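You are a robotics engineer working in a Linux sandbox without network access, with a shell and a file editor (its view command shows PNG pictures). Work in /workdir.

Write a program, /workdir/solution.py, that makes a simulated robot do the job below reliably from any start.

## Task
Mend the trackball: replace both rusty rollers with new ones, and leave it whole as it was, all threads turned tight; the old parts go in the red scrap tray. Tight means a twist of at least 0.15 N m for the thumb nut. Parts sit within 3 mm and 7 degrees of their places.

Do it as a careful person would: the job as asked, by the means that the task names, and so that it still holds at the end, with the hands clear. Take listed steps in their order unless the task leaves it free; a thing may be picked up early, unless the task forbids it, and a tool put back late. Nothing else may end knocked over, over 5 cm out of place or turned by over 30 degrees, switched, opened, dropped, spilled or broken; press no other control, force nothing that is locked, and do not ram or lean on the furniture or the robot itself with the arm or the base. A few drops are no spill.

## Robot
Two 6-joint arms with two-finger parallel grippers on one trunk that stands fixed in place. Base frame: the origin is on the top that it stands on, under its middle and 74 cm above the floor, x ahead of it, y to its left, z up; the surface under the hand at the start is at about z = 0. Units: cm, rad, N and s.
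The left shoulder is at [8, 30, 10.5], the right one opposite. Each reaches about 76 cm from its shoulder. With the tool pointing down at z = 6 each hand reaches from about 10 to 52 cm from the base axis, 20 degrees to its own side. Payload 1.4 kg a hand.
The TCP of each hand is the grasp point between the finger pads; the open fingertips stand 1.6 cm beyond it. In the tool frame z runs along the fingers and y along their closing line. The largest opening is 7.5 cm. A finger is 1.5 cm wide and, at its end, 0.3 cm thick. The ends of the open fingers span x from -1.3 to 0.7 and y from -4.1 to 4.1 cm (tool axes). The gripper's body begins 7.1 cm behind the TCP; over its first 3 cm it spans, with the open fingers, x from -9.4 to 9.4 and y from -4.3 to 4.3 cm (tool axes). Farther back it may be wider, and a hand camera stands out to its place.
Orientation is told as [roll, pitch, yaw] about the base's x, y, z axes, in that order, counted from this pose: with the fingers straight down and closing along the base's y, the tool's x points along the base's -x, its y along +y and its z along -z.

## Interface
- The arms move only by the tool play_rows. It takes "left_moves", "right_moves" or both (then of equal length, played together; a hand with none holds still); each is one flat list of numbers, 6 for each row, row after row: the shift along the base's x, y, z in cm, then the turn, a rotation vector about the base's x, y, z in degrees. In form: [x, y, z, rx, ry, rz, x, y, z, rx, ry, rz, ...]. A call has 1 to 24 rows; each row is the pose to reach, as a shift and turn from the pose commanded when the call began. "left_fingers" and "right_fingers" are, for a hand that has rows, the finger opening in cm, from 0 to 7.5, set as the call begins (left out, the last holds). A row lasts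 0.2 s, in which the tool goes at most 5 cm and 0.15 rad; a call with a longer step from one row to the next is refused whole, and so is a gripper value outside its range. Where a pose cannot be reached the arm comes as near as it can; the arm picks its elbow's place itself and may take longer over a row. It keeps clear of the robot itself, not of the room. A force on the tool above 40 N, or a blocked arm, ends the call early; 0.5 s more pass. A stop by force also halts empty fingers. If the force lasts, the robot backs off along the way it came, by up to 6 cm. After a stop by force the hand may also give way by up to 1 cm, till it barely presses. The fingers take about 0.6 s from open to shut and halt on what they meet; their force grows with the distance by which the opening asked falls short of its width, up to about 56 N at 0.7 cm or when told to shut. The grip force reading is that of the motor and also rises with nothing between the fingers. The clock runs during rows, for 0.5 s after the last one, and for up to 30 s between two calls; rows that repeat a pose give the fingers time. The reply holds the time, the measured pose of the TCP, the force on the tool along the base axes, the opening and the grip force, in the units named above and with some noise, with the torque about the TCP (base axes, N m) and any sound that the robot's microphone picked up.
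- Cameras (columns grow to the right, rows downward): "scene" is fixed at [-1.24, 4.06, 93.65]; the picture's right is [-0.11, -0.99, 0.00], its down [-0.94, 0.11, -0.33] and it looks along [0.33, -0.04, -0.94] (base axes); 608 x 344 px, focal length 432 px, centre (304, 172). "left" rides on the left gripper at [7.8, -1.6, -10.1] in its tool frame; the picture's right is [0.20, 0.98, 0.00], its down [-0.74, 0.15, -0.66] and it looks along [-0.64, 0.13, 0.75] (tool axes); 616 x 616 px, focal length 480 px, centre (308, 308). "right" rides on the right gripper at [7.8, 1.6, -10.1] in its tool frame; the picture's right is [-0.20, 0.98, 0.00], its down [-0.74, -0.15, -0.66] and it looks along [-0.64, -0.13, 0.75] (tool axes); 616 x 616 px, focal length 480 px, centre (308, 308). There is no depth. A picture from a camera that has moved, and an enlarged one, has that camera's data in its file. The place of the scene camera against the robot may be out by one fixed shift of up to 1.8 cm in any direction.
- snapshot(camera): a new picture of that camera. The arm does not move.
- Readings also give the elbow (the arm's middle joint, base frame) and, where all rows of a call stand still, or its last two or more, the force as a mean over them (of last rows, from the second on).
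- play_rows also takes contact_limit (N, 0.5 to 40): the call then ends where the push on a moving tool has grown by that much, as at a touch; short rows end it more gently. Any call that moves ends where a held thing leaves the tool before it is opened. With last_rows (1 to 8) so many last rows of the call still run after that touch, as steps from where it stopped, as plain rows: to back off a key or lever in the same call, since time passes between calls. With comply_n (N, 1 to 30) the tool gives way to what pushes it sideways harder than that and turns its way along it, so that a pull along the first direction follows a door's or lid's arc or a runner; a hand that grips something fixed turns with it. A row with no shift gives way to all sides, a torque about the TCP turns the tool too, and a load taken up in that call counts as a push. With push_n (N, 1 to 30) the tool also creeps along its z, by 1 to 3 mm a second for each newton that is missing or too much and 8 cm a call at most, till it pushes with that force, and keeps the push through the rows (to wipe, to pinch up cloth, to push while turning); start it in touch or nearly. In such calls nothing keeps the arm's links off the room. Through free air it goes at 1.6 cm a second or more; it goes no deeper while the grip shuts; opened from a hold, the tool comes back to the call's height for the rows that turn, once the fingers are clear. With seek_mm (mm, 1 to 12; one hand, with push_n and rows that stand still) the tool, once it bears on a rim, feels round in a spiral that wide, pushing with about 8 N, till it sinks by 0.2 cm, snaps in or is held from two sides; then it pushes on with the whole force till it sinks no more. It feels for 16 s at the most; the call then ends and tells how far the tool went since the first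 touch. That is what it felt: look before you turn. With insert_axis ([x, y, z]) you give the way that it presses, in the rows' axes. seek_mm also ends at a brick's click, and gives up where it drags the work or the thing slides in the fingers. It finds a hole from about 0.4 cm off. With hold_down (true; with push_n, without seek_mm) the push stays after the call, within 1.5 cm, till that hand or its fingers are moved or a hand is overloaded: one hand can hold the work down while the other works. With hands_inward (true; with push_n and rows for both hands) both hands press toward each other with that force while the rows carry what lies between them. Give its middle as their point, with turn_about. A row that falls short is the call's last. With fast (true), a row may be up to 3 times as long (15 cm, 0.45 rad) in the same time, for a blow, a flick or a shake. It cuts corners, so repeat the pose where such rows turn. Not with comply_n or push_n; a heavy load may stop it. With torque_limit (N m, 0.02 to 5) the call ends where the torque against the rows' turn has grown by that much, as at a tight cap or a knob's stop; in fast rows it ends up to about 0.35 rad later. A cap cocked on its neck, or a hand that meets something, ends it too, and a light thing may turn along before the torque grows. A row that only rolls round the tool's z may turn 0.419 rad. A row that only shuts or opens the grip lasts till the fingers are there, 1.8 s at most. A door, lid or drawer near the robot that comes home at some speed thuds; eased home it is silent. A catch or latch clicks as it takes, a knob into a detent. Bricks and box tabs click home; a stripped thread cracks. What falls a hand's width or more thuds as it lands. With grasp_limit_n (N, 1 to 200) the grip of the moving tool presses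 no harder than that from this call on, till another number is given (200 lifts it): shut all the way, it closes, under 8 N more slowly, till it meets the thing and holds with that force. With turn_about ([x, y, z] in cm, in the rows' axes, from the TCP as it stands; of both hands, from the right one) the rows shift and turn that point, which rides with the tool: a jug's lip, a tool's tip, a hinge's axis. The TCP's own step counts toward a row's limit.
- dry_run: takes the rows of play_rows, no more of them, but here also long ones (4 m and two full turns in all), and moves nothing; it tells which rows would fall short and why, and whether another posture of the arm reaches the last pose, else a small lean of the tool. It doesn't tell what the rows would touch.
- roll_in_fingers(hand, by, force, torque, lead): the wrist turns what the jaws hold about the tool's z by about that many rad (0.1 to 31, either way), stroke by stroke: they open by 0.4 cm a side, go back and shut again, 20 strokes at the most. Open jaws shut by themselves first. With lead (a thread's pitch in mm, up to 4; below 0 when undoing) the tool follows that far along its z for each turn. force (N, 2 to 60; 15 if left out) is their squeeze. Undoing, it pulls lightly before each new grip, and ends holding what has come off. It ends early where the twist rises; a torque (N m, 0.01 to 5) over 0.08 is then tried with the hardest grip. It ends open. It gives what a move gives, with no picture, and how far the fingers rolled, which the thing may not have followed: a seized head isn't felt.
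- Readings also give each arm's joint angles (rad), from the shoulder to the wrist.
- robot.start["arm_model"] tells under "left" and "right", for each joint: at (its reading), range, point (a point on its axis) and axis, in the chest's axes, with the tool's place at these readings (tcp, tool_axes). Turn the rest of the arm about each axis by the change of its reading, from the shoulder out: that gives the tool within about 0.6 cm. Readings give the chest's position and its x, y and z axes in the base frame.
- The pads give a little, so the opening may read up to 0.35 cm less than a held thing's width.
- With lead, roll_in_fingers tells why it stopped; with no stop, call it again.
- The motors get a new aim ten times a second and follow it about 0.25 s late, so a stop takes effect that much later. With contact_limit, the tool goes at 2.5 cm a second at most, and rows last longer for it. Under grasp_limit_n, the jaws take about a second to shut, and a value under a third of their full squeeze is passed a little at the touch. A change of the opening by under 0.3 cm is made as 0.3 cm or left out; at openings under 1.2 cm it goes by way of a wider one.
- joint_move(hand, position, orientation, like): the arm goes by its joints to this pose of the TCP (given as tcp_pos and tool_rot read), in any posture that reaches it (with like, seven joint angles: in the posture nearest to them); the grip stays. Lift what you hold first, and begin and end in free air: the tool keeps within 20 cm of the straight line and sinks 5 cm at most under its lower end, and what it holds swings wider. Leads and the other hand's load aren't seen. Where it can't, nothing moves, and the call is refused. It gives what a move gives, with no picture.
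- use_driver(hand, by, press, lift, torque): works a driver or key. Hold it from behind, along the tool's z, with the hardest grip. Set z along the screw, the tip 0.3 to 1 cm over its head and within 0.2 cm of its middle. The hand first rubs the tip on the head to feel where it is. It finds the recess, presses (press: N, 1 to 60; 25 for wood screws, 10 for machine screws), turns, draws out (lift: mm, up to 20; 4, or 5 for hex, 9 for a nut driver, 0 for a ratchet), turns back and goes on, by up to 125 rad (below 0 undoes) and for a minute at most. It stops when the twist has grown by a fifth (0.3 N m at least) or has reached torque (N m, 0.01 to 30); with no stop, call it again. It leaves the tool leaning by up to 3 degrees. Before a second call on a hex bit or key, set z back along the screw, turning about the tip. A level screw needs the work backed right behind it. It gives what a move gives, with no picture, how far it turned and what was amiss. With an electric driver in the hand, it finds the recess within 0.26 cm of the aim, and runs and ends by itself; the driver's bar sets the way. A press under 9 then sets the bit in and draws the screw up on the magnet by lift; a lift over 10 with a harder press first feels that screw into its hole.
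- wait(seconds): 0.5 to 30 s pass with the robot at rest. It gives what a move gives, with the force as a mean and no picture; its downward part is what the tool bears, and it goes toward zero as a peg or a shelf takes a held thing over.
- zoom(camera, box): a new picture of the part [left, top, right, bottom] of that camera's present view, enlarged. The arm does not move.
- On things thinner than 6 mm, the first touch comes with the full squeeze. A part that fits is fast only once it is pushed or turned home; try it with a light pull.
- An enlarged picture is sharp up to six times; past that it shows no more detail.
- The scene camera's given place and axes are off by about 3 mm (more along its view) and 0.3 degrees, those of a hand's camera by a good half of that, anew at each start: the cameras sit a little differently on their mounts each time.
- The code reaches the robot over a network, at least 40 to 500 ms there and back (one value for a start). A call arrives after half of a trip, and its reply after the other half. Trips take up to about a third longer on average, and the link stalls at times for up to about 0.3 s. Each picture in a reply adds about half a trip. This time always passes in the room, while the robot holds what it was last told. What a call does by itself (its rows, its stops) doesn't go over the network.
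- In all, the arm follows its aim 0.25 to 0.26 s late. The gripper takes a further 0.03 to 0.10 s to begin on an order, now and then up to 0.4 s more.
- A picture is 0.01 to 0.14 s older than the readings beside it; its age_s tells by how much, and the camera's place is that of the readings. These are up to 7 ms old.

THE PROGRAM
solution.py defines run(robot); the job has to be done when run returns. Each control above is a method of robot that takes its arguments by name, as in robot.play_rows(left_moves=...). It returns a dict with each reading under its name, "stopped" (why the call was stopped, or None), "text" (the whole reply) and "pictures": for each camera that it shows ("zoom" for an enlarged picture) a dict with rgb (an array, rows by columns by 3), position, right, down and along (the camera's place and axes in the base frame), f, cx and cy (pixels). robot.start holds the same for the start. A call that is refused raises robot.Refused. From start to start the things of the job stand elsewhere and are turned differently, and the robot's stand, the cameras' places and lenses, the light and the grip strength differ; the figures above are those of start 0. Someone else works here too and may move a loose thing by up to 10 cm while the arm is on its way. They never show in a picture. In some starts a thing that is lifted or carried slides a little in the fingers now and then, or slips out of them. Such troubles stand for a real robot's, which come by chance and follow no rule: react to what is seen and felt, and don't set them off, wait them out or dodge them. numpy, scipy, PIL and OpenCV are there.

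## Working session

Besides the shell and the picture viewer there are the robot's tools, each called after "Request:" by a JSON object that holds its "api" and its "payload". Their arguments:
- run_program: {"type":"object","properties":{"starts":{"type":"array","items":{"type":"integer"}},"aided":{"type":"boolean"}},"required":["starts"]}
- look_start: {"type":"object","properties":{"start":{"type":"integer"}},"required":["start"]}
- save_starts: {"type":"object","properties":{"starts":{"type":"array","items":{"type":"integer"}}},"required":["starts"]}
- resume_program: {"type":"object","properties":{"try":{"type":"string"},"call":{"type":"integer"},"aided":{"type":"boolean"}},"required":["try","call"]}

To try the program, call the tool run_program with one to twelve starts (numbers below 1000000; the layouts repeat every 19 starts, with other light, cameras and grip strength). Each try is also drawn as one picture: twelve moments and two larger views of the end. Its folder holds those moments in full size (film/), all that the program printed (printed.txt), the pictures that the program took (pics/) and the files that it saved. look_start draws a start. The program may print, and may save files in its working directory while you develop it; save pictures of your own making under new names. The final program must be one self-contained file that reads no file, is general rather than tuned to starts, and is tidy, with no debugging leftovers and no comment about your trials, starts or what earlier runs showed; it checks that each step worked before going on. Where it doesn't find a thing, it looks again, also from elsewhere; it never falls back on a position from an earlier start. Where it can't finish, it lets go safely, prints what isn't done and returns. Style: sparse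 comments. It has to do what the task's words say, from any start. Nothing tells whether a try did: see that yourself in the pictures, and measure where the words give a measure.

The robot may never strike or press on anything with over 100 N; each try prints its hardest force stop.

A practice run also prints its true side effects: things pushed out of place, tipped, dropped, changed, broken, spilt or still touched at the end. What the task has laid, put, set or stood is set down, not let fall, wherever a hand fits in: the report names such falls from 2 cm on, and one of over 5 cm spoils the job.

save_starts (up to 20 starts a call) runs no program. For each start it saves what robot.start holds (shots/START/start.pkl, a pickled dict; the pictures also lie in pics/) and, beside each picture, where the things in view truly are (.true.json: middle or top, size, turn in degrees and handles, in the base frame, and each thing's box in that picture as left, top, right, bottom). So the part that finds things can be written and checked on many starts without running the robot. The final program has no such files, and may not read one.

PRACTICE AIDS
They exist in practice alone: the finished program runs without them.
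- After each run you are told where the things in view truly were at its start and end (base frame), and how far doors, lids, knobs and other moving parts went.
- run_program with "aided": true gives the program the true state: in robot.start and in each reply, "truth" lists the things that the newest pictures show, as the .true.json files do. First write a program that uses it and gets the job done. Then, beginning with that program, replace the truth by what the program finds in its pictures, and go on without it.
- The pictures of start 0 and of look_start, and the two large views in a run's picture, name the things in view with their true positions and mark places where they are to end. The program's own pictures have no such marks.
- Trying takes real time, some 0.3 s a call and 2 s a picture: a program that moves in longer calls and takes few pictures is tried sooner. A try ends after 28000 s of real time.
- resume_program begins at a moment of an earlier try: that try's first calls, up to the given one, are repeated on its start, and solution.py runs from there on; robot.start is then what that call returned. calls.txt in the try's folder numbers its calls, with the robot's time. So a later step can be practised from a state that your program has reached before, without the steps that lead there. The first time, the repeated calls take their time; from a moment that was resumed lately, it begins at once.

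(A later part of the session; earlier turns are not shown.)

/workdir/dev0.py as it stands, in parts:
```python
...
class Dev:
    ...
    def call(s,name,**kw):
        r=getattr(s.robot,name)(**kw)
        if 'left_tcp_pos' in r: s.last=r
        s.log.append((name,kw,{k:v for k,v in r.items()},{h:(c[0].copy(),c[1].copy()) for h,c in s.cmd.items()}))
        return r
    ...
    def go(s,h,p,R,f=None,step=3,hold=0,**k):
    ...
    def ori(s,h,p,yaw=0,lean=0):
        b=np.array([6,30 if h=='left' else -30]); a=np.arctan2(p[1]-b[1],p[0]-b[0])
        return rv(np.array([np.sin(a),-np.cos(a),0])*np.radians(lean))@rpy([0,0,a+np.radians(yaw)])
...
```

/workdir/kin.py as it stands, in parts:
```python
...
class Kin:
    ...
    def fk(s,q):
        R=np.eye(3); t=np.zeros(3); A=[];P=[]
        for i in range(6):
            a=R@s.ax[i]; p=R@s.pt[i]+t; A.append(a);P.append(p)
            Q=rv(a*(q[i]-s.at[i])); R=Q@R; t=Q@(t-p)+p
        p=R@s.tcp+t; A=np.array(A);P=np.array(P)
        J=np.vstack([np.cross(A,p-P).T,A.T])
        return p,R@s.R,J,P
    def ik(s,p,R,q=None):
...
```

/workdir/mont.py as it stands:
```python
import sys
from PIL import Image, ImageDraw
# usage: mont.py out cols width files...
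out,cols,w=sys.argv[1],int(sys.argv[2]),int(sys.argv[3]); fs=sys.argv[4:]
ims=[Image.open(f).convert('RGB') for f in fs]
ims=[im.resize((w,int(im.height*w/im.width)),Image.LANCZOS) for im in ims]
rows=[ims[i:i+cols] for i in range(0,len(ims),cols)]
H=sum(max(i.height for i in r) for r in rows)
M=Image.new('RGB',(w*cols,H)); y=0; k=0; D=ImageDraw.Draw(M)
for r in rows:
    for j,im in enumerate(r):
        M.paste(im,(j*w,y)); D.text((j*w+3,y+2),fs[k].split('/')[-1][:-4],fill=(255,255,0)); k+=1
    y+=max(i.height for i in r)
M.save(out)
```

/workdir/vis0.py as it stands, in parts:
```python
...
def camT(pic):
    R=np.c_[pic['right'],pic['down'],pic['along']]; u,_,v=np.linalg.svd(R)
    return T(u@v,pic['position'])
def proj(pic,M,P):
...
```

View /workdir/v/a.png

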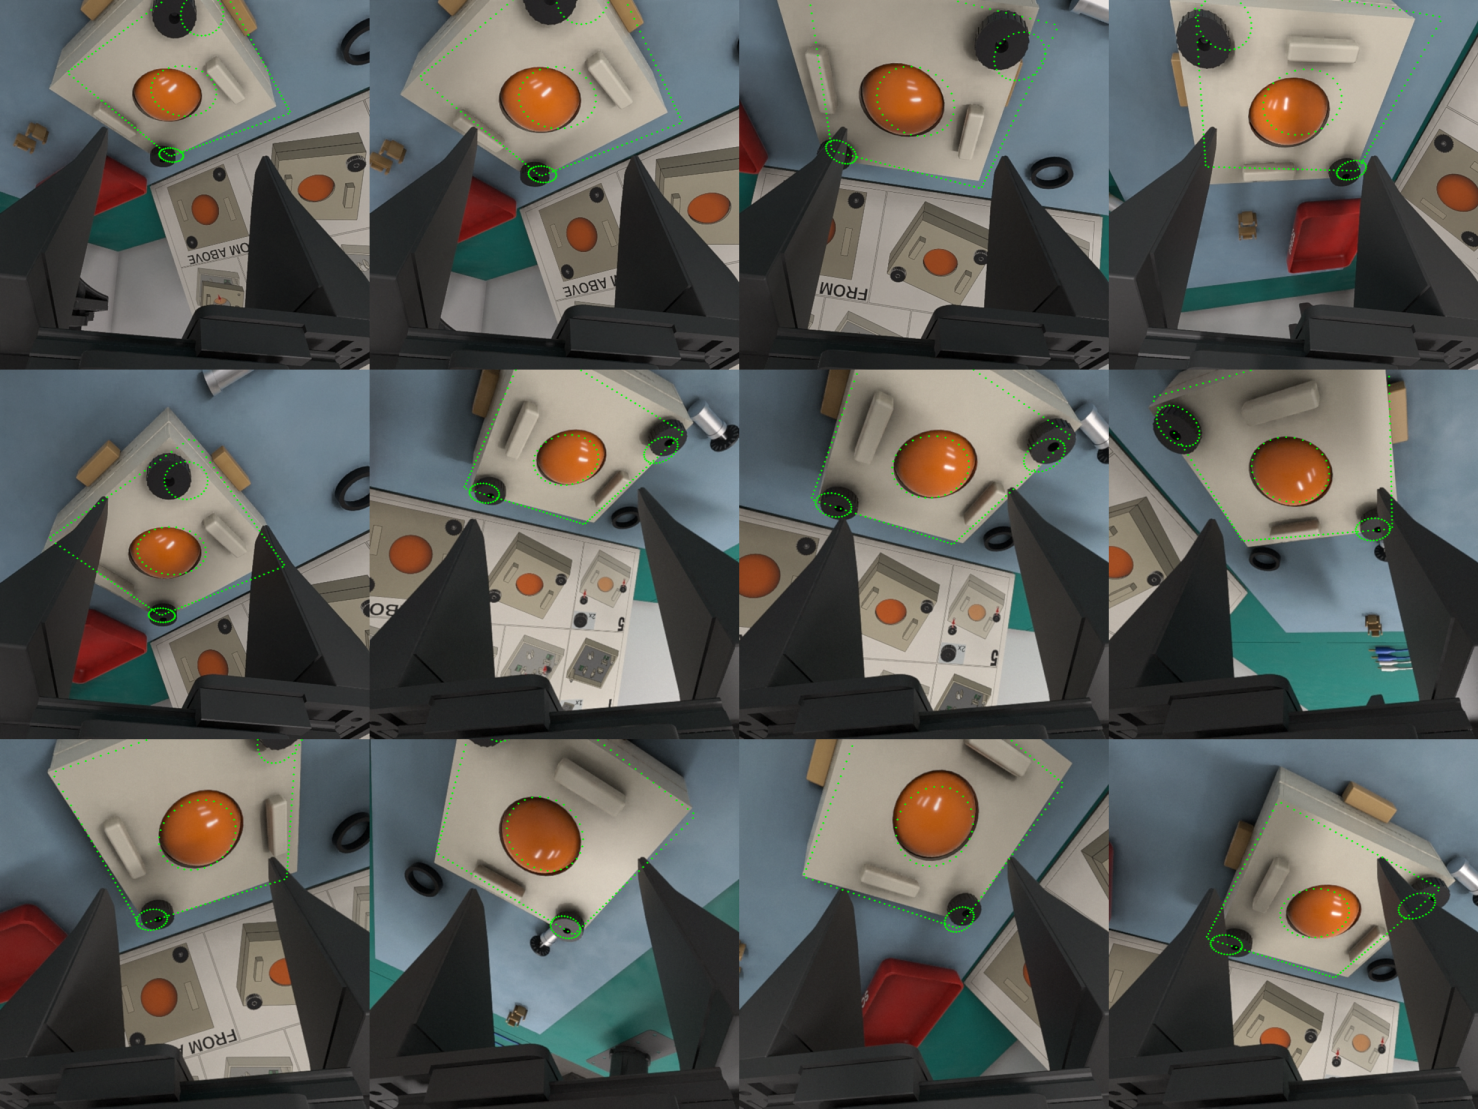

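```bash
cd /workdir; mkdir -p src; cat > src/a_geom.py <<'EOF'
import cv2
import numpy as np
from scipy.optimize import least_squares
from scipy.spatial.transform import Rotation

inv, norm, rad = np.linalg.inv, np.linalg.norm, np.radians
X, Y, Z = np.eye(3)
DOWN = np.diag([-1.0, 1.0, -1.0])
HANDS = ("left", "right")


class Failed(Exception):
    pass


# ---------------------------------------------------------------- geometry

def turn(w):
    return cv2.Rodrigues(np.asarray(w, float))[0]


def rotvec(R):
    return Rotation.from_matrix(R[:3, :3]).as_rotvec()


def frame(p=(0, 0, 0), R=np.eye(3)):
    M = np.eye(4)
    M[:3, :3], M[:3, 3] = R, p
    return M


def flat(x, y, z=0.0, yaw=0.0):
    return frame((x, y, z), turn(Z * yaw))


def apply(M, P):
    return np.asarray(P, float) @ M[:3, :3].T + M[:3, 3]


def nudge(M, d):
    """M shifted by d[:3] and turned by d[3:] about its own origin, in the outer axes."""
    return frame(M[:3, 3] + d[:3], turn(d[3:]) @ M[:3, :3])


def gap(A, B):
    return np.r_[A[:3, 3] - B[:3, 3], rotvec(A[:3, :3] @ B[:3, :3].T)]


def unit(v):
    return v / (norm(v, axis=-1, keepdims=True) + 1e-12)


def heading(v):
    return np.arctan2(v[1], v[0])


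def wrap(a, period=2 * np.pi):
    return (a + period / 2) % period - period / 2


# ---------------------------------------------------------------- shapes

def segment(a, b, step):
    a, b = np.asarray(a, float), np.asarray(b, float)
    n = max(2, int(norm(b - a) / step))
    return np.c_[a + np.outer((np.arange(n) + 0.5) / n, b - a), np.tile(unit(b - a), (n, 1))]


def circle(centre, radius, axis, step):
    u = unit(np.cross(axis, np.eye(3)[np.argmin(np.abs(axis))]))
    v = np.cross(axis, u)
    a = np.linspace(0, 2 * np.pi, max(16, int(2 * np.pi * radius / step)), endpoint=False)[:, None]
    return np.c_[centre + radius * (np.cos(a) * u + np.sin(a) * v), np.cos(a) * v - np.sin(a) * u]


def outline(corners, step):
    return np.vstack([segment(a, b, step) for a, b in zip(corners, np.roll(corners, 1, 0))])


def square(half, z, step):
    return outline([(half, half, z), (-half, half, z), (-half, -half, z), (half, -half, z)], step)


class Solid:
    """A box, cylinder or sphere along the axes: `curved` lists the axes across which it is round."""

    def __init__(self, centre, half, curved=(), step=None):
        self.centre, self.half = np.array(centre, float), np.array(half, float)
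        self.curved, self.step = list(curved), step
        self.straight = [k for k in range(3) if k not in curved]

    def edges(self, eye):
        c, h, step = self.centre, self.half, self.step
        if not self.curved:
            out = []
            for k in range(3):
                along, u, v = np.roll(np.diag(h), -k, 0)
                out += [segment(c + i * u + j * v - along, c + i * u + j * v + along, step)
                        for i in (-1, 1) for j in (-1, 1)]
            return out
        r = h[self.curved[0]]
        to_eye = eye - c
        to_eye[self.straight] = 0
        s = min(r / norm(to_eye), 1.0)
        middle, reach = c + unit(to_eye) * r * s, r * np.sqrt(1 - s * s)
        if not self.straight:
            return [circle(middle, reach, unit(to_eye), step)]
        axis = np.eye(3)[self.straight[0]]
        end, side = axis * h, np.cross(axis, unit(to_eye)) * reach
        return ([circle(c + i * end, r, axis, step) for i in (-1, 1)]
                + [segment(middle + i * side - end, middle + i * side + end, step) for i in (-1, 1)])

    def hides(self, eye, P):
        half = self.half - 0.012
        o, d = (eye - self.centre) / half, (P - eye) / half
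        first, last = np.zeros(len(P)), np.ones(len(P))
        for k in self.straight:
            t = (np.array([[-1], [1]]) - o[k]) / np.where(d[:, k] == 0, 1e-12, d[:, k])
            first, last = np.maximum(first, t.min(0)), np.minimum(last, t.max(0))
        if self.curved:
            o, d = o[self.curved], d[:, self.curved]
            a, b = (d * d).sum(1) + 1e-12, d @ o
            root = np.sqrt(np.maximum(b * b - a * (o @ o - 1), 0))
            first, last = np.maximum(first, (-b - root) / a), np.minimum(last, (-b + root) / a)
        return first < last


def box(x, y, z, step=None):
    span = np.array([x, y, z], float)
    return Solid(span.mean(1), np.abs(span[:, 1] - span[:, 0]) / 2, (), step)


def peg(x, y, z, radius, step=None):
    return Solid((x, y, np.mean(z)), (radius, radius, (z[1] - z[0]) / 2), (0, 1), step)


def rod(x, radius, step=None):
    return Solid((np.mean(x), 0, 0), ((x[1] - x[0]) / 2, radius, radius), (1, 2), step)


class Shape:
    """Solids (those with a step show their edges) and further edges, as points with tangents."""

    def __init__(self, solids, lines=()):
        self.solids, self.lines = list(solids), list(lines)

    def __add__(self, other):
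        return Shape(self.solids + other.solids, self.lines + other.lines)

    def hides(self, eye, P):
        return np.any([s.hides(eye, P) for s in self.solids], axis=0)

    def edges(self, eye):
        E = np.vstack(self.lines + [e for s in self.solids if s.step for e in s.edges(eye)])
        return E[~self.hides(eye, E[:, :3])]
EOF
cat > src/c_view.py <<'EOF'


# ---------------------------------------------------------------- fitting shapes to pictures

def sample(image, uv):
    uv = np.asarray(uv, np.float32)
    return cv2.remap(image, uv[..., 0], uv[..., 1], cv2.INTER_LINEAR, borderMode=cv2.BORDER_REPLICATE)


class View:
    """A picture, its camera's pose, and the part of it that the fingers leave free."""

    def __init__(self, picture):
        self.rgb, self.f = picture["rgb"], picture["f"]
        self.middle = np.array([picture["cx"], picture["cy"]]) - 0.5
        u, _, v = np.linalg.svd(np.c_[picture["right"], picture["down"], picture["along"]])
        self.pose = frame(picture["position"], u @ v)
        self.size = np.array(self.rgb.shape[1::-1])
        self.free = np.ones(self.rgb.shape[:2], np.uint8)
        self.screens, self.maps = [], {}
        self.tone = cv2.GaussianBlur(np.sqrt(self.rgb.astype(np.float32) + 6), (0, 0), 0.9)

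    def pixels(self, Q):
        return Q[..., :2] / np.maximum(Q[..., 2:], 0.5) * self.f + self.middle

    def project(self, P):
        return self.pixels(apply(inv(self.pose), P))

    def on_plane(self, uv, z):
        uv = np.asarray(uv, float)
        ray = np.concatenate([(uv - self.middle) / self.f, np.ones_like(uv[..., :1])], -1) @ self.pose[:3, :3].T
        return self.pose[:3, 3] + ray * ((z - self.pose[2, 3]) / np.minimum(ray[..., 2:], -1e-3))

    def shows(self, uv, margin=3):
        inside = np.all((uv >= margin) & (uv < self.size - 1 - margin), -1)
        i = np.clip(np.rint(uv), 0, self.size - 1).astype(int)
        return inside & (self.free[i[..., 1], i[..., 0]] > 0)

    def edges(self, shape, M, clip=True):
        """The shape's edge points that can be seen when it stands at M, in its own frame."""
        E = shape.edges(apply(inv(M), self.pose[:3, 3]))
        P = apply(M, E[:, :3])
        keep = self.shows(self.project(P)) if clip else np.ones(len(E), bool)
        for other, N in self.screens:
            if other is not shape:
                keep &= ~other.hides(apply(inv(N), self.pose[:3, 3]), apply(inv(N), P))
        return E[keep]

    def normals(self, E, M):
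        uv = self.project(apply(M, E[:, :3]))
        t = unit(self.project(apply(M, E[:, :3] + 0.01 * E[:, 3:6])) - uv)
        return uv, t[:, ::-1] * (1, -1)

    def edge_maps(self, spread):
        """Edge strength from 0 to 1 for each of 12 directions, spread over so many pixels."""
        if not self.maps:
            gx, gy = (cv2.Sobel(self.tone, cv2.CV_32F, *k, scale=1 / 8) for k in ((1, 0), (0, 1)))
            xx, xy, yy = (gx * gx).sum(2), (gx * gy).sum(2), (gy * gy).sum(2)
            self.maps[0] = []
            for a in np.arange(12) * np.pi / 12:
                c, s = np.float32(np.cos(a)), np.float32(np.sin(a))
                across = np.maximum(c * c * xx + 2 * c * s * xy + s * s * yy, 0)
                e = np.maximum(np.sqrt(across) - 2 * np.sqrt(np.maximum(xx + yy - across, 0)) - 0.04, 0)
                self.maps[0].append(e / (e + 0.2) * self.free)
        if spread not in self.maps:
            disc = cv2.getStructuringElement(cv2.MORPH_RECT, (2 * (spread // 2) + 1,) * 2)
            self.maps[spread] = np.array([cv2.blur(cv2.dilate(m, disc), disc.shape) for m in self.maps[0]])
        return self.maps[spread]

    def scores(self, E, poses, spread):
        """How well the edge points E lie on the picture's edges, for each of many poses."""
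        C = inv(self.pose) @ poses
        Q = E[:, :3] @ C[:, :3, :3].transpose(0, 2, 1) + C[:, None, :3, 3]
        uv = self.pixels(Q)
        t = self.pixels(Q + 0.01 * E[:, 3:6] @ C[:, :3, :3].transpose(0, 2, 1)) - uv
        way = np.rint(np.arctan2(-t[..., 0], t[..., 1]) * 12 / np.pi).astype(int) % 12
        i = np.clip(np.rint(uv), 0, self.size - 1).astype(int)
        return np.where(self.shows(uv), self.edge_maps(spread)[way, i[..., 1], i[..., 0]], 0.15).mean(1)

    def offsets(self, uv, n, reach):
        """For each point, how far along n the best edge lies, and its strength from 0 to 1."""
        d = np.arange(-reach - 1, reach + 1.01, 0.5)
        line = uv[:, None] + n[:, None] * d[:, None]
        t = (n[:, ::-1] * (1, -1))[:, None]
        colour = sum(sample(self.tone, line + k * t) for k in (-1.5, 0, 1.5)) / 3
        g = norm(colour[:, 2:] - colour[:, :-2], axis=2)
        mid, d = g[:, 1:-1], d[2:-2]
        peak = (mid >= g[:, :-2]) & (mid > g[:, 2:])
        strength = np.maximum(mid - 0.05, 0) / (mid + 0.15) * peak
        k = np.argmax(strength * np.exp(-0.5 * (d / (0.7 * reach)) ** 2), 1)
        rows = np.arange(len(uv))
        a, b, c = g[rows, k], g[rows, k + 1], g[rows, k + 2]
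        return d[k] + 0.25 * np.clip((a - c) / np.minimum(a - 2 * b + c, -1e-6), -1, 1), strength[rows, k]


class Fit:
    """A shape's pose near a guess. The columns of `slack` are its likely errors: shifts and turns."""

    def __init__(self, views, shape, guess, slack):
        self.views, self.shape, self.guess = views, shape, guess
        self.slack = np.diag(slack) if np.ndim(slack) == 1 else slack
        self.u = np.zeros(self.slack.shape[1])

    @property
    def pose(self):
        return nudge(self.guess, self.slack @ self.u)

    def poses(self, U):
        D = U @ self.slack.T
        out = np.tile(self.guess, (len(U), 1, 1))
        out[:, :3, :3] = Rotation.from_rotvec(D[:, 3:]).as_matrix() @ self.guess[:3, :3]
        out[:, :3, 3] += D[:, :3]
        return out

    def rows(self, view, E):
        """Pixels and normals of the edge points, and how they move along these with each column."""
        uv, n = view.normals(E, self.pose)
        moved = self.poses(self.u + 1e-3 * np.eye(len(self.u)))
        return uv, n, np.array([((view.project(apply(M, E[:, :3])) - uv) * n).sum(1) for M in moved]).T * 1e3

    def search(self, tries=4):
        """Annealed random search, then a fine fit from several of its best ends."""
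        rng, count, size = np.random.default_rng(0), 1500, len(self.u)
        edges = [view.edges(self.shape, self.guess) for view in self.views]
        edges = [(v, E[::len(E) // 150 + 1]) for v, E in zip(self.views, edges) if len(E) > 8]
        if not edges:
            return self.refine()
        J = np.vstack([self.rows(v, E)[2] for v, E in edges])
        H = J.T @ J / len(J)
        U = rng.standard_normal((2 * count, size))
        U[0] = 0
        for spread in [s for s in (24, 16, 12, 8, 6) if s < 1.2 * np.sqrt(np.trace(H))] + [4, 2]:
            step = np.linalg.cholesky(inv(H * size / (0.6 * spread) ** 2 + 4 * np.eye(size)))
            for _ in range(2):
                score = np.mean([v.scores(E, self.poses(U), spread) for v, E in edges], 0) - 0.003 * (U * U).sum(1)
                best = self.distinct(U[np.argsort(-score)[:300]], H, 0.4 * spread, 40)
                U = np.vstack([best, np.repeat(best, count // len(best), 0)])
                U[len(best):] += rng.standard_normal((len(U) - len(best), size)) @ step.T
        ends = []
        for self.u in list(self.distinct(best, H, 3.0, tries)) + [np.zeros(size)]:
            self.refine((4, 3, 2))
            ends.append((self.quality - 0.003 * self.u @ self.u, self.u))
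        self.u = max(ends, key=lambda e: e[0])[1]
        return self.refine((2, 2))

    @staticmethod
    def distinct(U, H, apart, count):
        kept = []
        while len(U) and len(kept) < count:
            kept.append(U[0])
            U = U[np.einsum("ij,jk,ik->i", U - U[0], H, U - U[0]) > apart ** 2]
        return np.array(kept)

    def refine(self, reaches=(8, 6, 4, 3, 2, 2)):
        self.quality, self.count, self.covariance = 0.0, 0, self.slack @ self.slack.T
        for reach in reaches:
            J, d, w = [], [], []
            for view in self.views:
                E = view.edges(self.shape, self.pose)
                if len(E):
                    uv, n, moves = self.rows(view, E)
                    offset, strength = view.offsets(uv, n, reach)
                    J.append(moves), d.append(offset), w.append(strength)
            if sum(map(len, d)) < 10:
                self.quality = 0.0
                break
            J, d, w = np.vstack(J), np.concatenate(d), np.concatenate(w)
            du = np.zeros(len(self.u))
            for width in (reach, 0.6 * reach, 0.4 * reach, 0.4 * reach):
                # neighbouring points err together, so each counts for little
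                k = 0.2 * w / (1 + ((d - J @ du) / width) ** 2) ** 2
                A = J.T @ (J * k[:, None]) + np.eye(len(du))
                du = np.linalg.solve(A, J.T @ (k * d) - self.u)
            self.u = self.u + du
            self.quality, self.count = np.mean(w * np.exp(-0.5 * ((d - J @ du) / 1.2) ** 2)), len(d)
            self.covariance = self.slack @ inv(A) @ self.slack.T
        return self
EOF
cat > dv.py <<'EOF'
import pickle,glob,json,time,sys,os
def load(*names):
    g={}
    for f in sorted(glob.glob('/workdir/src/*.py')):
        if not names or os.path.basename(f)[0] in names: exec(compile(open(f).read(),f,'exec'),g)
    return g
import cv2, numpy as np
def overlay(view,items,s=2,crop=None,rad=.9):
    im=cv2.resize(view.rgb,None,fx=s,fy=s,interpolation=cv2.INTER_CUBIC)
    cols=[(0,255,0),(255,0,255),(255,255,0),(0,255,255),(255,0,0)]
    for k,(shape,M) in enumerate(items):
        E=view.edges(shape,M)
        for u in view.project(E[:,:3]@M[:3,:3].T+M[:3,3]):
            cv2.circle(im,tuple(((u+.5)*s*16-8).astype(int)),int(16*rad),cols[k%5],-1,cv2.LINE_AA,4)
    cs,_=cv2.findContours(cv2.resize(1-view.free,None,fx=s,fy=s,interpolation=cv2.INTER_NEAREST),cv2.RETR_LIST,cv2.CHAIN_APPROX_NONE)
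    cv2.drawContours(im,cs,-1,(255,0,0),1)
    if crop is not None: im=im[int(crop[1]*s):int(crop[3]*s),int(crop[0]*s):int(crop[2]*s)]
    return im
def save(n,im): cv2.imwrite(n,np.ascontiguousarray(im[...,::-1]))
def tile(ims,cols,w=None):
    if w: ims=[cv2.resize(i,(w,int(i.shape[0]*w/i.shape[1])),interpolation=cv2.INTER_AREA) for i in ims]
    h=max(i.shape[0] for i in ims); w=max(i.shape[1] for i in ims)
    M=np.zeros((h*((len(ims)+cols-1)//cols),w*cols,3),np.uint8)
    for k,i in enumerate(ims): M[k//cols*h:k//cols*h+i.shape[0],k%cols*w:k%cols*w+i.shape[1]]=i
    return M
def label(im,t):
    im=np.ascontiguousarray(im); cv2.putText(im,t,(4,16),cv2.FONT_HERSHEY_SIMPLEX,.5,(0,0,0),3); cv2.putText(im,t,(4,16),cv2.FONT_HERSHEY_SIMPLEX,.5,(255,255,0),1); return im
np.set_printoptions(precision=2,suppress=True,linewidth=170)
EOF
cat > t1.py <<'EOF'
from dv import *
globals().update(load('a','c'))
L=pickle.load(open('runs/003_start11/log.pkl','rb'))
pics=[]
for n,kw,r,c in L:
    if n=='play_rows': last=r
    if n=='snapshot': pics.append((kw['camera'],r['pictures'][kw['camera']],last))
del pics[7]
S=Shape([box((-6.4,6.4),(-6.4,6.4),(1.4,6.3),.4),peg(-5,5,(6.3,7.5),1.2,.2),peg(5,-5,(6.3,7.5),1.2,.2),Solid((0,0,4.9),(2.85,)*3,(0,1,2))],[circle((0,0,6.3),2.7,Z,.3)])
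ims=[];out=[]
for h,p,r in pics:
    v=View(p); v.free[330:]=0
    G=flat(36.3,-2.4); t=time.time()
    f=Fit([v],S,G,np.array([.8,.8,.5,.05,.05,.05])).search()
    tool=frame(r[h+'_tcp_pos'],Rotation.from_euler('xyz',r[h+'_tool_rot']).as_matrix()@DOWN)
    true=G@inv(f.pose)@tool
    g=gap(true,tool)
    print(h,'%.2f %d %.2fs'%(f.quality,f.count,time.time()-t),g[:3],np.degrees(g[3:]),'tool axes',np.degrees(tool[:3,:3].T@g[3:]),np.array(r[h+'_joint angles']))
    ims.append(overlay(v,[(S,f.pose)],s=1)[:380]); out.append((h,r,true,f.pose))
pickle.dump(out,open('v/t1.pkl','wb'))
save('v/a.png',tile([ims[i] for i in (0,2,3,4,6,7,9,11,13)],3))
EOF
python3 t1.py
```

```text
left 0.66 327 0.55s [ 0.48  0.49 -0.11] [ 4.53 -2.03 -2.98] tool axes [-3.27  1.92  4.38] [0.82 0.3  0.   1.3  1.19 1.57 0.01]
left 0.65 294 0.69s [ 0.46  0.51 -0.09] [ 4.23 -2.   -3.39] tool axes [-3.27  1.73  4.44] [0.82 0.49 0.   1.13 1.25 1.57 0.01]
left 0.58 278 0.54s [ 0.17  0.42 -0.46] [ 4.18 -1.85 -3.74] tool axes [-3.51 -0.92  4.66] [0.74 0.47 0.   1.19 1.23 1.55 0.7 ]
left 0.59 311 0.53s [ 0.6   0.38 -0.02] [ 4.15 -2.25 -3.43] tool axes [-1.45  3.54  4.4 ] [ 0.9   0.47  0.    1.19  1.23  1.59 -0.7 ]
left 0.61 300 0.43s [-0.01  0.34 -0.58] [ 4.03 -1.46 -3.77] tool axes [-1.98 -2.74  4.6 ] [0.71 0.34 0.   1.42 1.14 1.54 1.45]
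left 0.60 303 0.45s [0.64 0.14 0.09] [ 4.44 -2.22 -3.6 ] tool axes [1.69 3.65 4.63] [ 0.94  0.34  0.    1.41  1.15  1.6  -1.45]
left 0.52 280 0.49s [0.43 0.43 0.23] [ 4.08 -1.49 -4.32] tool axes [-3.41  2.01  4.68] [ 0.83  0.48  0.    1.22  1.35  1.57 -0.01]
right 0.69 339 0.35s [ 0.44  0.12 -0.16] [-0.13  0.75 -3.38] tool axes [0.78 0.63 3.32] [0.72 0.16 0.   1.46 1.17 1.57 0.  ]
right 0.67 328 0.40s [ 0.45  0.09 -0.27] [-0.26  0.52 -3.43] tool axes [0.77 0.56 3.35] [0.73 0.34 0.   1.34 1.19 1.57 0.  ]
right 0.59 295 0.50s [ 0.12  0.23 -0.35] [-0.45  0.8  -3.43] tool axes [-0.15  1.1   3.37] [ 0.81  0.32  0.    1.4   1.17  1.59 -0.7 ]
right 0.67 236 0.42s [ 0.45  0.   -0.36] [-1.06  0.29 -3.33] tool axes [ 1.66 -0.29  3.08] [0.65 0.32 0.   1.4  1.18 1.55 0.69]
right 0.69 238 0.42s [-0.12  0.05 -0.37] [-0.57  1.12 -3.35] tool axes [-1.2   0.54  3.33] [ 0.86  0.21  0.    1.57  1.11  1.6  -1.44]
right 0.65 234 0.44s [ 0.35 -0.52 -0.49] [-0.39  0.04 -3.34] tool axes [ 0.31 -1.08  3.17] [0.61 0.21 0.   1.57 1.11 1.54 1.44]
right 0.50 306 0.41s [ 0.46  0.06 -0.33] [-0.6   0.44 -3.54] tool axes [0.53 0.71 3.5 ] [0.73 0.34 0.   1.41 1.28 1.57 0.01]
```

View /workdir/v/a.png

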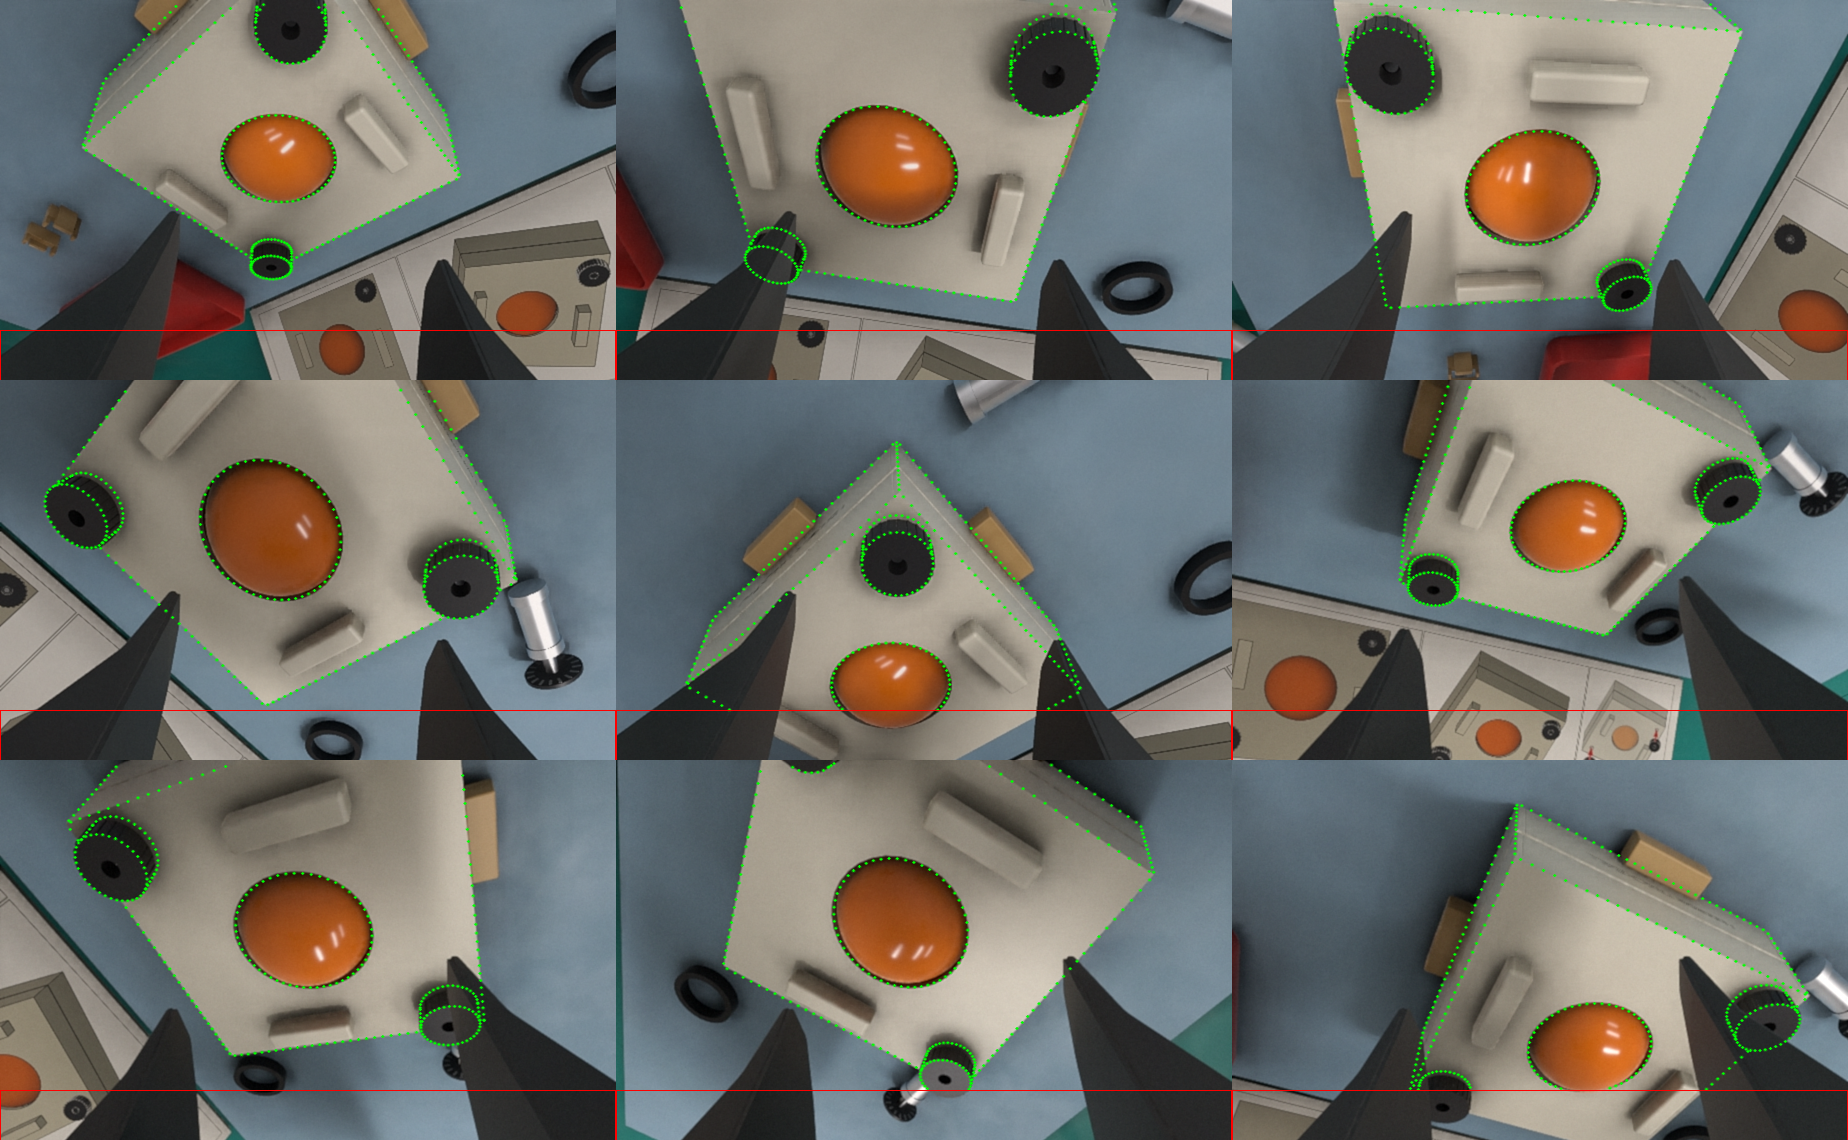

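```bash
cd /workdir; cat > t2.py <<'EOF'
from dv import *
globals().update(load('a','c'))
from kin import Kin
st=pickle.load(open('shots/11/start.pkl','rb'))
out=pickle.load(open('v/t1.pkl','rb'))
for h in HANDS:
    k=Kin(st,h); D=[o for o in out if o[0]==h]
    Q=[];TT=[];RD=[]
    for _,r,true,_ in D:
        q=np.array(r[h+'_joint angles'])[k.idx]
        tool=frame(r[h+'_tcp_pos'],Rotation.from_euler('xyz',r[h+'_tool_rot']).as_matrix()@DOWN)
        p,R,J,_=k.fk(q); g=gap(tool,frame(p,R)); print('fk vs read',g[:3],np.degrees(g[3:]))
        Q.append(J);TT.append(true);RD.append(tool)
    for name,sj,sm,sr in (('joints',.06,.15,.003),('tool',1e-4,.5,.06),('both',.06,.5,.06)):
        A=[];b=[]
        for J,true,tool in zip(Q,TT,RD):
            R=tool[:3,:3]; M=np.zeros((6,6)); M[:3,:3]=R; M[3:,3:]=R
            W=np.diag([1/.05]*3+[1/.004]*3)
            A.append(W@np.c_[J*sj,M*np.r_[[sm]*3,[sr]*3]]); b.append(W@gap(true,tool))
        A=np.vstack(A);b=np.concatenate(b)
        x=np.linalg.solve(A.T@A+np.eye(12),A.T@b); res=(b-A@x).reshape(-1,6)*np.r_[[.05]*3,[np.degrees(.004)]*3]
        print(h,name,np.degrees(x[:6]*sj),x[6:9]*sm,np.degrees(x[9:]*sr),'rms',res.std(0))
        if name!='tool': print(res)
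EOF
python3 t2.py
```

```text
fk vs read [ 0.01 -0.03 -0.01] [-0.07  0.04 -0.07]
fk vs read [ 0.01 -0.    0.03] [-0.07 -0.05 -0.13]
fk vs read [-0.06 -0.   -0.04] [ 0.1   0.09 -0.06]
fk vs read [ 0.01  0.03 -0.01] [-0.01  0.05  0.06]
fk vs read [-0.02  0.01 -0.03] [-0.06  0.05  0.04]
fk vs read [0.01 0.05 0.01] [0.01 0.   0.05]
fk vs read [ 0.02  0.01 -0.03] [ 0.06 -0.02  0.01]
left joints [ 0.88  2.02 -2.47  2.23  3.54 -3.67] [ 0.12 -0.05 -0.15] [0.09 0.08 0.01] rms [0.06 0.06 0.13 0.15 0.13 0.13]
[[ 0.03 -0.01 -0.    0.1   0.01  0.16]
 [ 0.08 -0.01  0.12 -0.07 -0.1   0.11]
 [-0.01 -0.09 -0.05 -0.09 -0.25 -0.13]
 [ 0.05  0.04 -0.06 -0.07 -0.1   0.17]
 [-0.11  0.03 -0.1  -0.24  0.09 -0.17]
 [ 0.03  0.08 -0.12  0.24  0.15 -0.03]
 [-0.03 -0.1   0.26  0.14  0.03 -0.1 ]]
left tool [-0.02  0.    0.    0.    0.01 -0.  ] [0.12 0.53 0.12] [-2.16  1.3   4.55] rms [0.11 0.17 0.21 1.11 1.36 0.26]
left both [ 0.88  2.21 -1.55  1.11  3.57 -1.88] [ 0.15  0.09 -0.69] [0.12 0.11 1.8 ] rms [0.06 0.05 0.13 0.13 0.14 0.13]
[[ 0.04 -0.03  0.    0.1  -0.    0.17]
 [ 0.08 -0.01  0.12 -0.07 -0.11  0.12]
 [-0.01 -0.08 -0.05 -0.06 -0.25 -0.13]
 [ 0.04  0.03 -0.06 -0.1  -0.11  0.17]
 [-0.09  0.02 -0.11 -0.21  0.12 -0.17]
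 [ 0.03  0.05 -0.13  0.19  0.17 -0.04]
 [-0.06 -0.05  0.25  0.13  0.01 -0.1 ]]
fk vs read [ 0.01 -0.   -0.  ] [-0.01  0.04 -0.  ]
fk vs read [-0.01  0.   -0.01] [ 0.02 -0.01 -0.  ]
fk vs read [-0.03 -0.02 -0.03] [-0.1   0.11 -0.01]
fk vs read [0.01 0.01 0.01] [-0.   -0.07 -0.03]
fk vs read [ 0.03 -0.04 -0.01] [-0.05 -0.02 -0.12]
fk vs read [ 0.02 -0.02  0.02] [ 0.07 -0.01 -0.05]
fk vs read [ 0.02  0.01 -0.  ] [ 0.01 -0.02 -0.  ]
right joints [ 0.07  0.8  -0.07  0.15  0.94  3.34] [-0.38 -0.22 -0.07] [-0.2  -0.23  0.03] rms [0.05 0.07 0.04 0.26 0.24 0.1 ]
[[ 0.02  0.01  0.08 -0.04 -0.04 -0.04]
 [ 0.06 -0.01  0.04  0.04 -0.08 -0.06]
 [-0.01  0.02 -0.05 -0.05  0.11 -0.08]
 [-0.06  0.16  0.02 -0.62 -0.15  0.09]
 [ 0.01 -0.05 -0.03  0.03  0.38  0.01]
 [-0.07 -0.09 -0.02  0.26 -0.4   0.13]
 [ 0.06 -0.03 -0.02  0.13  0.22 -0.19]]
right tool [-0.01  0.    0.    0.    0.01  0.  ] [-0.33 -0.12  0.38] [0.38 0.3  3.29] rms [0.08 0.12 0.06 0.35 0.63 0.05]
right both [ 0.11  0.96  0.23 -0.24  1.01  1.66] [-0.38 -0.09 -0.3 ] [-0.29 -0.34  1.75] rms [0.04 0.07 0.04 0.28 0.17 0.12]
[[ 0.02  0.01  0.08 -0.08 -0.04 -0.04]
 [ 0.06 -0.01  0.04 -0.01 -0.08 -0.07]
 [-0.01  0.01 -0.06 -0.06  0.02 -0.09]
 [-0.06  0.16  0.02 -0.62 -0.06  0.12]
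 [ 0.02 -0.05 -0.03  0.11  0.23  0.  ]
 [-0.06 -0.08 -0.02  0.37 -0.29  0.18]
 [ 0.04 -0.04 -0.03  0.09  0.22 -0.18]]
```

```bash
cd /workdir; cat > solution.py <<'EOF'
import sys; sys.path.insert(0,'/workdir')
from dev0 import *
def run(robot):
    d=Dev(robot); rng=np.random.default_rng(1); rec=[]
    import io,contextlib
    for h,sg in (('left',1),('right',-1)):
        k=d.kin[h]
        p=[36,sg*14,15]; d.go(h,p,d.ori(h,p,0,15))
        q0,_=k.ik(*d.cmd[h]); q=q0.copy()
        for i in range(40):
            q=q+rng.normal(size=6)*(0.02 if i%4==0 else 0.006)-0.1*(q-q0)
            p,R,J,_=k.fk(q)
            with contextlib.redirect_stdout(io.StringIO()): r=d.go(h,p,R)
            qm,_=k.ik(*d.pose(h),q)
            q2=qm
            if i%8==0:
                r2=d.call('wait',seconds=1.5); q2,_=k.ik(*d.pose(h),q)
            rec.append((h,q.copy(),qm,q2,J.T@np.r_[np.array(r[h+'_wrist_force'])/100,r[h+'_ft_torque']]))
        p=[36,sg*27,16]; d.go(h,p,d.ori(h,p,0,25))
        if robot.start['pictures']['scene']['position'][1]<-30:
          p=[33,sg*27,9]; d.go(h,p,d.ori(h,p,0,0))
          for f in (7.5,5,2.4,0):
            d.go(h,p,d.ori(h,p,0,0),f=f,hold=4); d.call('snapshot',camera=h)
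    pickle.dump(rec,open('rec.pkl','wb'))
    d.save()
EOF
```

```text
(no output)
```

Request:
{"api": "run_program", "payload": {"starts": [11,3]}}

```text
start 11: the program ran to its end; ended at 112 s after 112 calls; force stops 0; side effects: none; picture: runs/004_start11/film.png
truly, at the start (base frame, cm): new roller middle [30.8, 9.2, 2.4], turned 80.0 degrees; new roller middle [20.1, -15.6, 1.8], turned 132.0 degrees; ball middle [36.3, -2.4, 4.9], turned -90.0 degrees; trackball cover middle [36.3, -2.4, 5.7], turned -90.0 degrees; thumb nut middle [31.3, 2.6, 6.9], turned -90.0 degrees; thumb nut middle [41.3, -7.4, 6.9], turned -90.0 degrees; red scrap tray top [44.8, -25.4, 1.8], turned 90.0 degrees; scrap tray middle [44.8, -25.4, 2.7], turned -90.0 degrees; monitor plug middle [35.1, 45.3, 0.6], turned -90.0 degrees; monitor plug middle [35.1, 49.5, 0.6], turned -90.0 degrees; patch lead middle [25.5, 47.5, 0.3]; phono plug middle [34.8, 52.3, 0.6], turned -90.0 degrees; trackball base middle [36.3, -2.4, 4.2], turned -90.0 degrees; phono plug middle [34.8, 56.5, 0.6], turned -90.0 degrees; trackball project board middle [36.3, -2.4, 1.6], turned -90.0 degrees; patch lead middle [25.5, 54.4, 0.3]
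truly, at the end (base frame, cm): new roller middle [30.8, 9.2, 2.4], turned 80.0 degrees; new roller middle [20.1, -15.6, 1.8], turned 132.0 degrees; ball middle [36.3, -2.4, 4.9], turned -90.0 degrees; trackball cover middle [36.3, -2.4, 5.7], turned -90.0 degrees; thumb nut middle [31.3, 2.6, 6.9], turned -90.0 degrees; thumb nut middle [41.3, -7.4, 6.9], turned -90.0 degrees; scrap tray middle [44.8, -25.4, 2.7], turned -90.0 degrees; patch lead middle [25.5, 47.5, 0.3]; monitor plug middle [35.1, 49.5, 0.6], turned -90.0 degrees; trackball base middle [36.3, -2.4, 4.2], turned -90.0 degrees; trackball project board middle [36.3, -2.4, 1.6], turned -90.0 degrees; phono plug middle [34.8, 52.3, 0.6], turned -90.0 degrees; patch lead middle [25.5, 54.4, 0.3]; phono plug middle [34.8, 56.5, 0.6], turned -90.0 degrees; trackball leaflet middle [62.4, 0.1, 13.3], turned -90.0 degrees
GO left [36 14 15] err [ 0.22 -0.12 -0.25] [-0.1  0.7  0.4] F [4.2, -2.1, 2.0] w 7.5 0.1 None []
GO left [36 27 16] err [ 0.22 -0.11 -0.26] [ 0.2  0.3 -0.4] F [5.4, -2.0, 3.9] w 7.5 0.1 None []
GO left [33 27  9] err [-0.19  0.12  0.02] [ 0.3 -0.3 -0.1] F [-6.0, 1.6, -3.3] w 7.5 0.1 None []
GO left [33 27  9] err [-0.22  0.12  0.03] [ 0.2 -0.2 -0.1] F [-4.4, 0.7, -0.7] w 7.5 0.1 None []
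GO left [33 27  9] err [-0.2   0.1   0.03] [ 0.1 -0.3 -0.1] F [-1.8, 0.3, -0.5] w 5.0 0.0 None []
GO left [33 27  9] err [-0.19  0.13  0.03] [-0.  -0.3  0. ] F [-2.4, 0.6, -0.7] w 2.4 0.0 None []
GO left [33 27  9] err [-0.21  0.09  0.01] [ 0.1 -0.3  0. ] F [-2.3, 1.7, -1.2] w 0.0 43.6 None []
GO right [ 36 -14  15] err [-0.09  0.11 -0.2 ] [ 0.2  0.7 -0.2] F [4.8, 1.9, 2.8] w 7.5 0.1 None []
GO right [ 36 -27  16] err [-0.2   0.07 -0.12] [-0.3  0.5 -0. ] F [2.9, 0.4, 0.4] w 7.5 0.0 None []
GO right [ 33 -27   9] err [-0.17 -0.25 -0.05] [-0.1 -0.4 -0.4] F [-5.2, -1.0, -1.0] w 7.5 0.1 None []
GO right [ 33 -27   9] err [-0.17 -0.23 -0.07] [-0.1 -0.3 -0.4] F [-3.0, -0.2, -2.0] w 7.5 0.1 None []
GO right [ 33 -27   9] err [-0.17 -0.19 -0.07] [-0.1 -0.3 -0.2] F [-2.9, -0.1, -0.6] w 5.0 0.0 None []
GO right [ 33 -27   9] err [-0.18 -0.24 -0.1 ] [-0.1 -0.1 -0.3] F [-4.1, 0.2, -1.1] w 2.4 0.0 None []
GO right [ 33 -27   9] err [-0.17 -0.18 -0.09] [-0.1 -0.2 -0.2] F [-2.5, -0.5, -1.0] w 0.0 43.5 None []

start 3: the program ran to its end; ended at 88 s after 94 calls; force stops 0; side effects: none; picture: runs/004_start3/film.png
truly, at the start (base frame, cm): new roller middle [23.8, 1.6, 2.4], turned 78.0 degrees; new roller middle [25.5, -26.7, 2.4], turned -58.0 degrees; ball middle [36.3, 2.6, 4.9], turned -90.0 degrees; trackball cover middle [36.3, 2.6, 5.7], turned -90.0 degrees; thumb nut middle [31.3, 7.6, 6.9], turned -90.0 degrees; thumb nut middle [41.3, -2.4, 6.9], turned -90.0 degrees; red scrap tray top [44.8, -20.4, 1.8], turned 90.0 degrees; scrap tray middle [44.8, -20.4, 2.7], turned -90.0 degrees; trackball base middle [36.3, 2.6, 4.2], turned -90.0 degrees; trackball project board middle [36.3, 2.6, 1.6], turned -90.0 degrees; patch lead middle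 [25.5, 52.5, 0.3]; phono plug middle [34.8, 57.3, 0.6], turned -90.0 degrees; trackball leaflet middle [62.4, 3.5, 13.3], turned -91.0 degrees; phono plug middle [34.8, 61.5, 0.6], turned -90.0 degrees; patch lead middle [25.5, 59.4, 0.3]
truly, at the end (base frame, cm): new roller middle [23.8, 1.6, 2.4], turned 78.0 degrees; new roller middle [25.5, -26.7, 2.4], turned -58.0 degrees; ball middle [36.3, 2.6, 4.9], turned -90.0 degrees; trackball cover middle [36.3, 2.6, 5.7], turned -90.0 degrees; thumb nut middle [31.3, 7.6, 6.9], turned -90.0 degrees; thumb nut middle [41.3, -2.4, 6.9], turned -90.0 degrees; red scrap tray top [44.8, -20.4, 1.8], turned 90.0 degrees; scrap tray middle [44.8, -20.4, 2.7], turned -90.0 degrees; trackball base middle [36.3, 2.6, 4.2], turned -90.0 degrees; trackball project board middle [36.3, 2.6, 1.6], turned -90.0 degrees; monitor plug middle [35.1, 54.5, 0.6], turned -90.0 degrees; patch lead middle [25.5, 52.5, 0.3]; phono plug middle [34.8, 57.3, 0.6], turned -90.0 degrees; trackball leaflet middle [62.4, 3.5, 13.3], turned -91.0 degrees; patch lead middle [25.5, 59.4, 0.3]; phono plug middle [34.8, 61.5, 0.6], turned -90.0 degrees
GO left [36 14 15] err [ 0.07  0.05 -0.21] [0.2 0.8 0.4] F [2.4, -0.5, 0.5] w 7.5 0.0 None []
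GO left [36 27 16] err [0.04 0.01 0.1 ] [0.3 0.4 0. ] F [4.3, -1.7, 3.3] w 7.5 0.1 None []
GO right [ 36 -14  15] err [ 0.17 -0.03  0.09] [ 0.1  0.7 -0.1] F [5.4, 2.7, 3.2] w 7.5 0.1 None []
GO right [ 36 -27  16] err [ 0.25 -0.05  0.05] [-0.5  0.3 -0.3] F [3.5, 1.6, 4.3] w 7.5 0.0 None []
```

```bash
cd /workdir; cat >> dv.py <<'EOF'
def plot(series,w=560,h=170,title=''):
    im=np.full((h,w,3),255,np.uint8); cols=[(0,0,0),(220,0,0),(0,140,0),(0,0,220),(200,0,200),(0,160,160)]
    lo=min(np.min(s) for s in series); hi=max(np.max(s) for s in series)+1e-9
    for k,s in enumerate(series):
        P=np.c_[np.linspace(5,w-5,len(s)),h-5-(np.array(s)-lo)/(hi-lo)*(h-25)].astype(np.int32)
        cv2.polylines(im,[P],False,cols[k%6],1,cv2.LINE_AA)
        for p in P: cv2.circle(im,tuple(p),2,cols[k%6],-1)
    cv2.putText(im,'%s [%.3g, %.3g]'%(title,lo,hi),(4,14),cv2.FONT_HERSHEY_SIMPLEX,.45,(0,0,0),1); return im
EOF
python3 - <<'EOF'
from dv import *
ims=[]
for s in (11,3):
    rec=pickle.load(open(f'runs/004_start{s}/rec.pkl','rb'))
    for h in ('left','right'):
        C=np.array([r[1] for r in rec if r[0]==h])*1e3;M=np.array([r[2] for r in rec if r[0]==h])*1e3;M2=np.array([r[3] for r in rec if r[0]==h])*1e3;Tq=np.array([r[4] for r in rec if r[0]==h])
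        E=M-C; dM=np.diff(M,axis=0)
        print(s,h,'up',np.array([np.median(E[1:,j][dM[:,j]>3]) for j in range(6)]),'down',np.array([np.median(E[1:,j][dM[:,j]<-3]) for j in range(6)]),'creep',np.abs(M2-M)[::8].mean(0))
        print('   kp',np.array([np.polyfit(E[:,j]/1e3,Tq[:,j],1)[0] for j in range(6)]),'corr',np.array([np.corrcoef(E[:,j],Tq[:,j])[0,1] for j in range(6)]))
        if h=='left': ims.append([plot([C[:,j]-C[0,j],M[:,j]-C[0,j]],700,title=f'{s} {h} j{j}') for j in range(6)])
save('v/a.png',tile([i for p in zip(*ims) for i in p],2))
EOF
P=runs/004_start11/pics; python3 mont.py v/b.png 4 400 $(ls $P/*_left.png | tail -4) $(ls $P/*_right.png | tail -4)
```

```text
11 left up [-6.22 -6.64 -4.84 -3.41 -7.3  -4.56] down [ 1.67 15.55  4.78  3.75  4.24  6.17] creep [0.52 0.87 0.81 1.05 0.58 0.66]
   kp [38.76 13.84 31.75  8.18  4.48  5.11] corr [0.65 0.27 0.15 0.07 0.22 0.48]
11 right up [ -4.15 -10.63  -3.52  -5.59  -2.85  -2.68] down [3.55 5.94 9.87 5.7  7.91 3.26] creep [0.41 0.53 0.91 0.8  0.5  0.35]
   kp [19.89  4.09 53.67  6.61 -0.19  5.99] corr [ 0.39  0.05  0.35  0.06 -0.01  0.61]
3 left up [-5.5  -9.48 -0.41 -3.43 -5.88 -4.37] down [ 2.16 12.79  8.52  5.84  5.93  5.39] creep [1.14 0.92 2.13 1.81 0.61 0.8 ]
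   kp [38.39  8.07 76.35 -4.32  4.18  5.17] corr [ 0.68  0.14  0.47 -0.03  0.22  0.46]
3 right up [-2.9  -9.73 -6.12 -3.92 -3.85 -4.66] down [3.71 9.78 9.42 4.7  4.32 5.12] creep [0.69 0.54 1.13 0.71 0.37 0.6 ]
   kp [ 39.02   5.79  63.83 -20.27   6.32   2.34] corr [ 0.53  0.09  0.53 -0.22  0.22  0.23]
```

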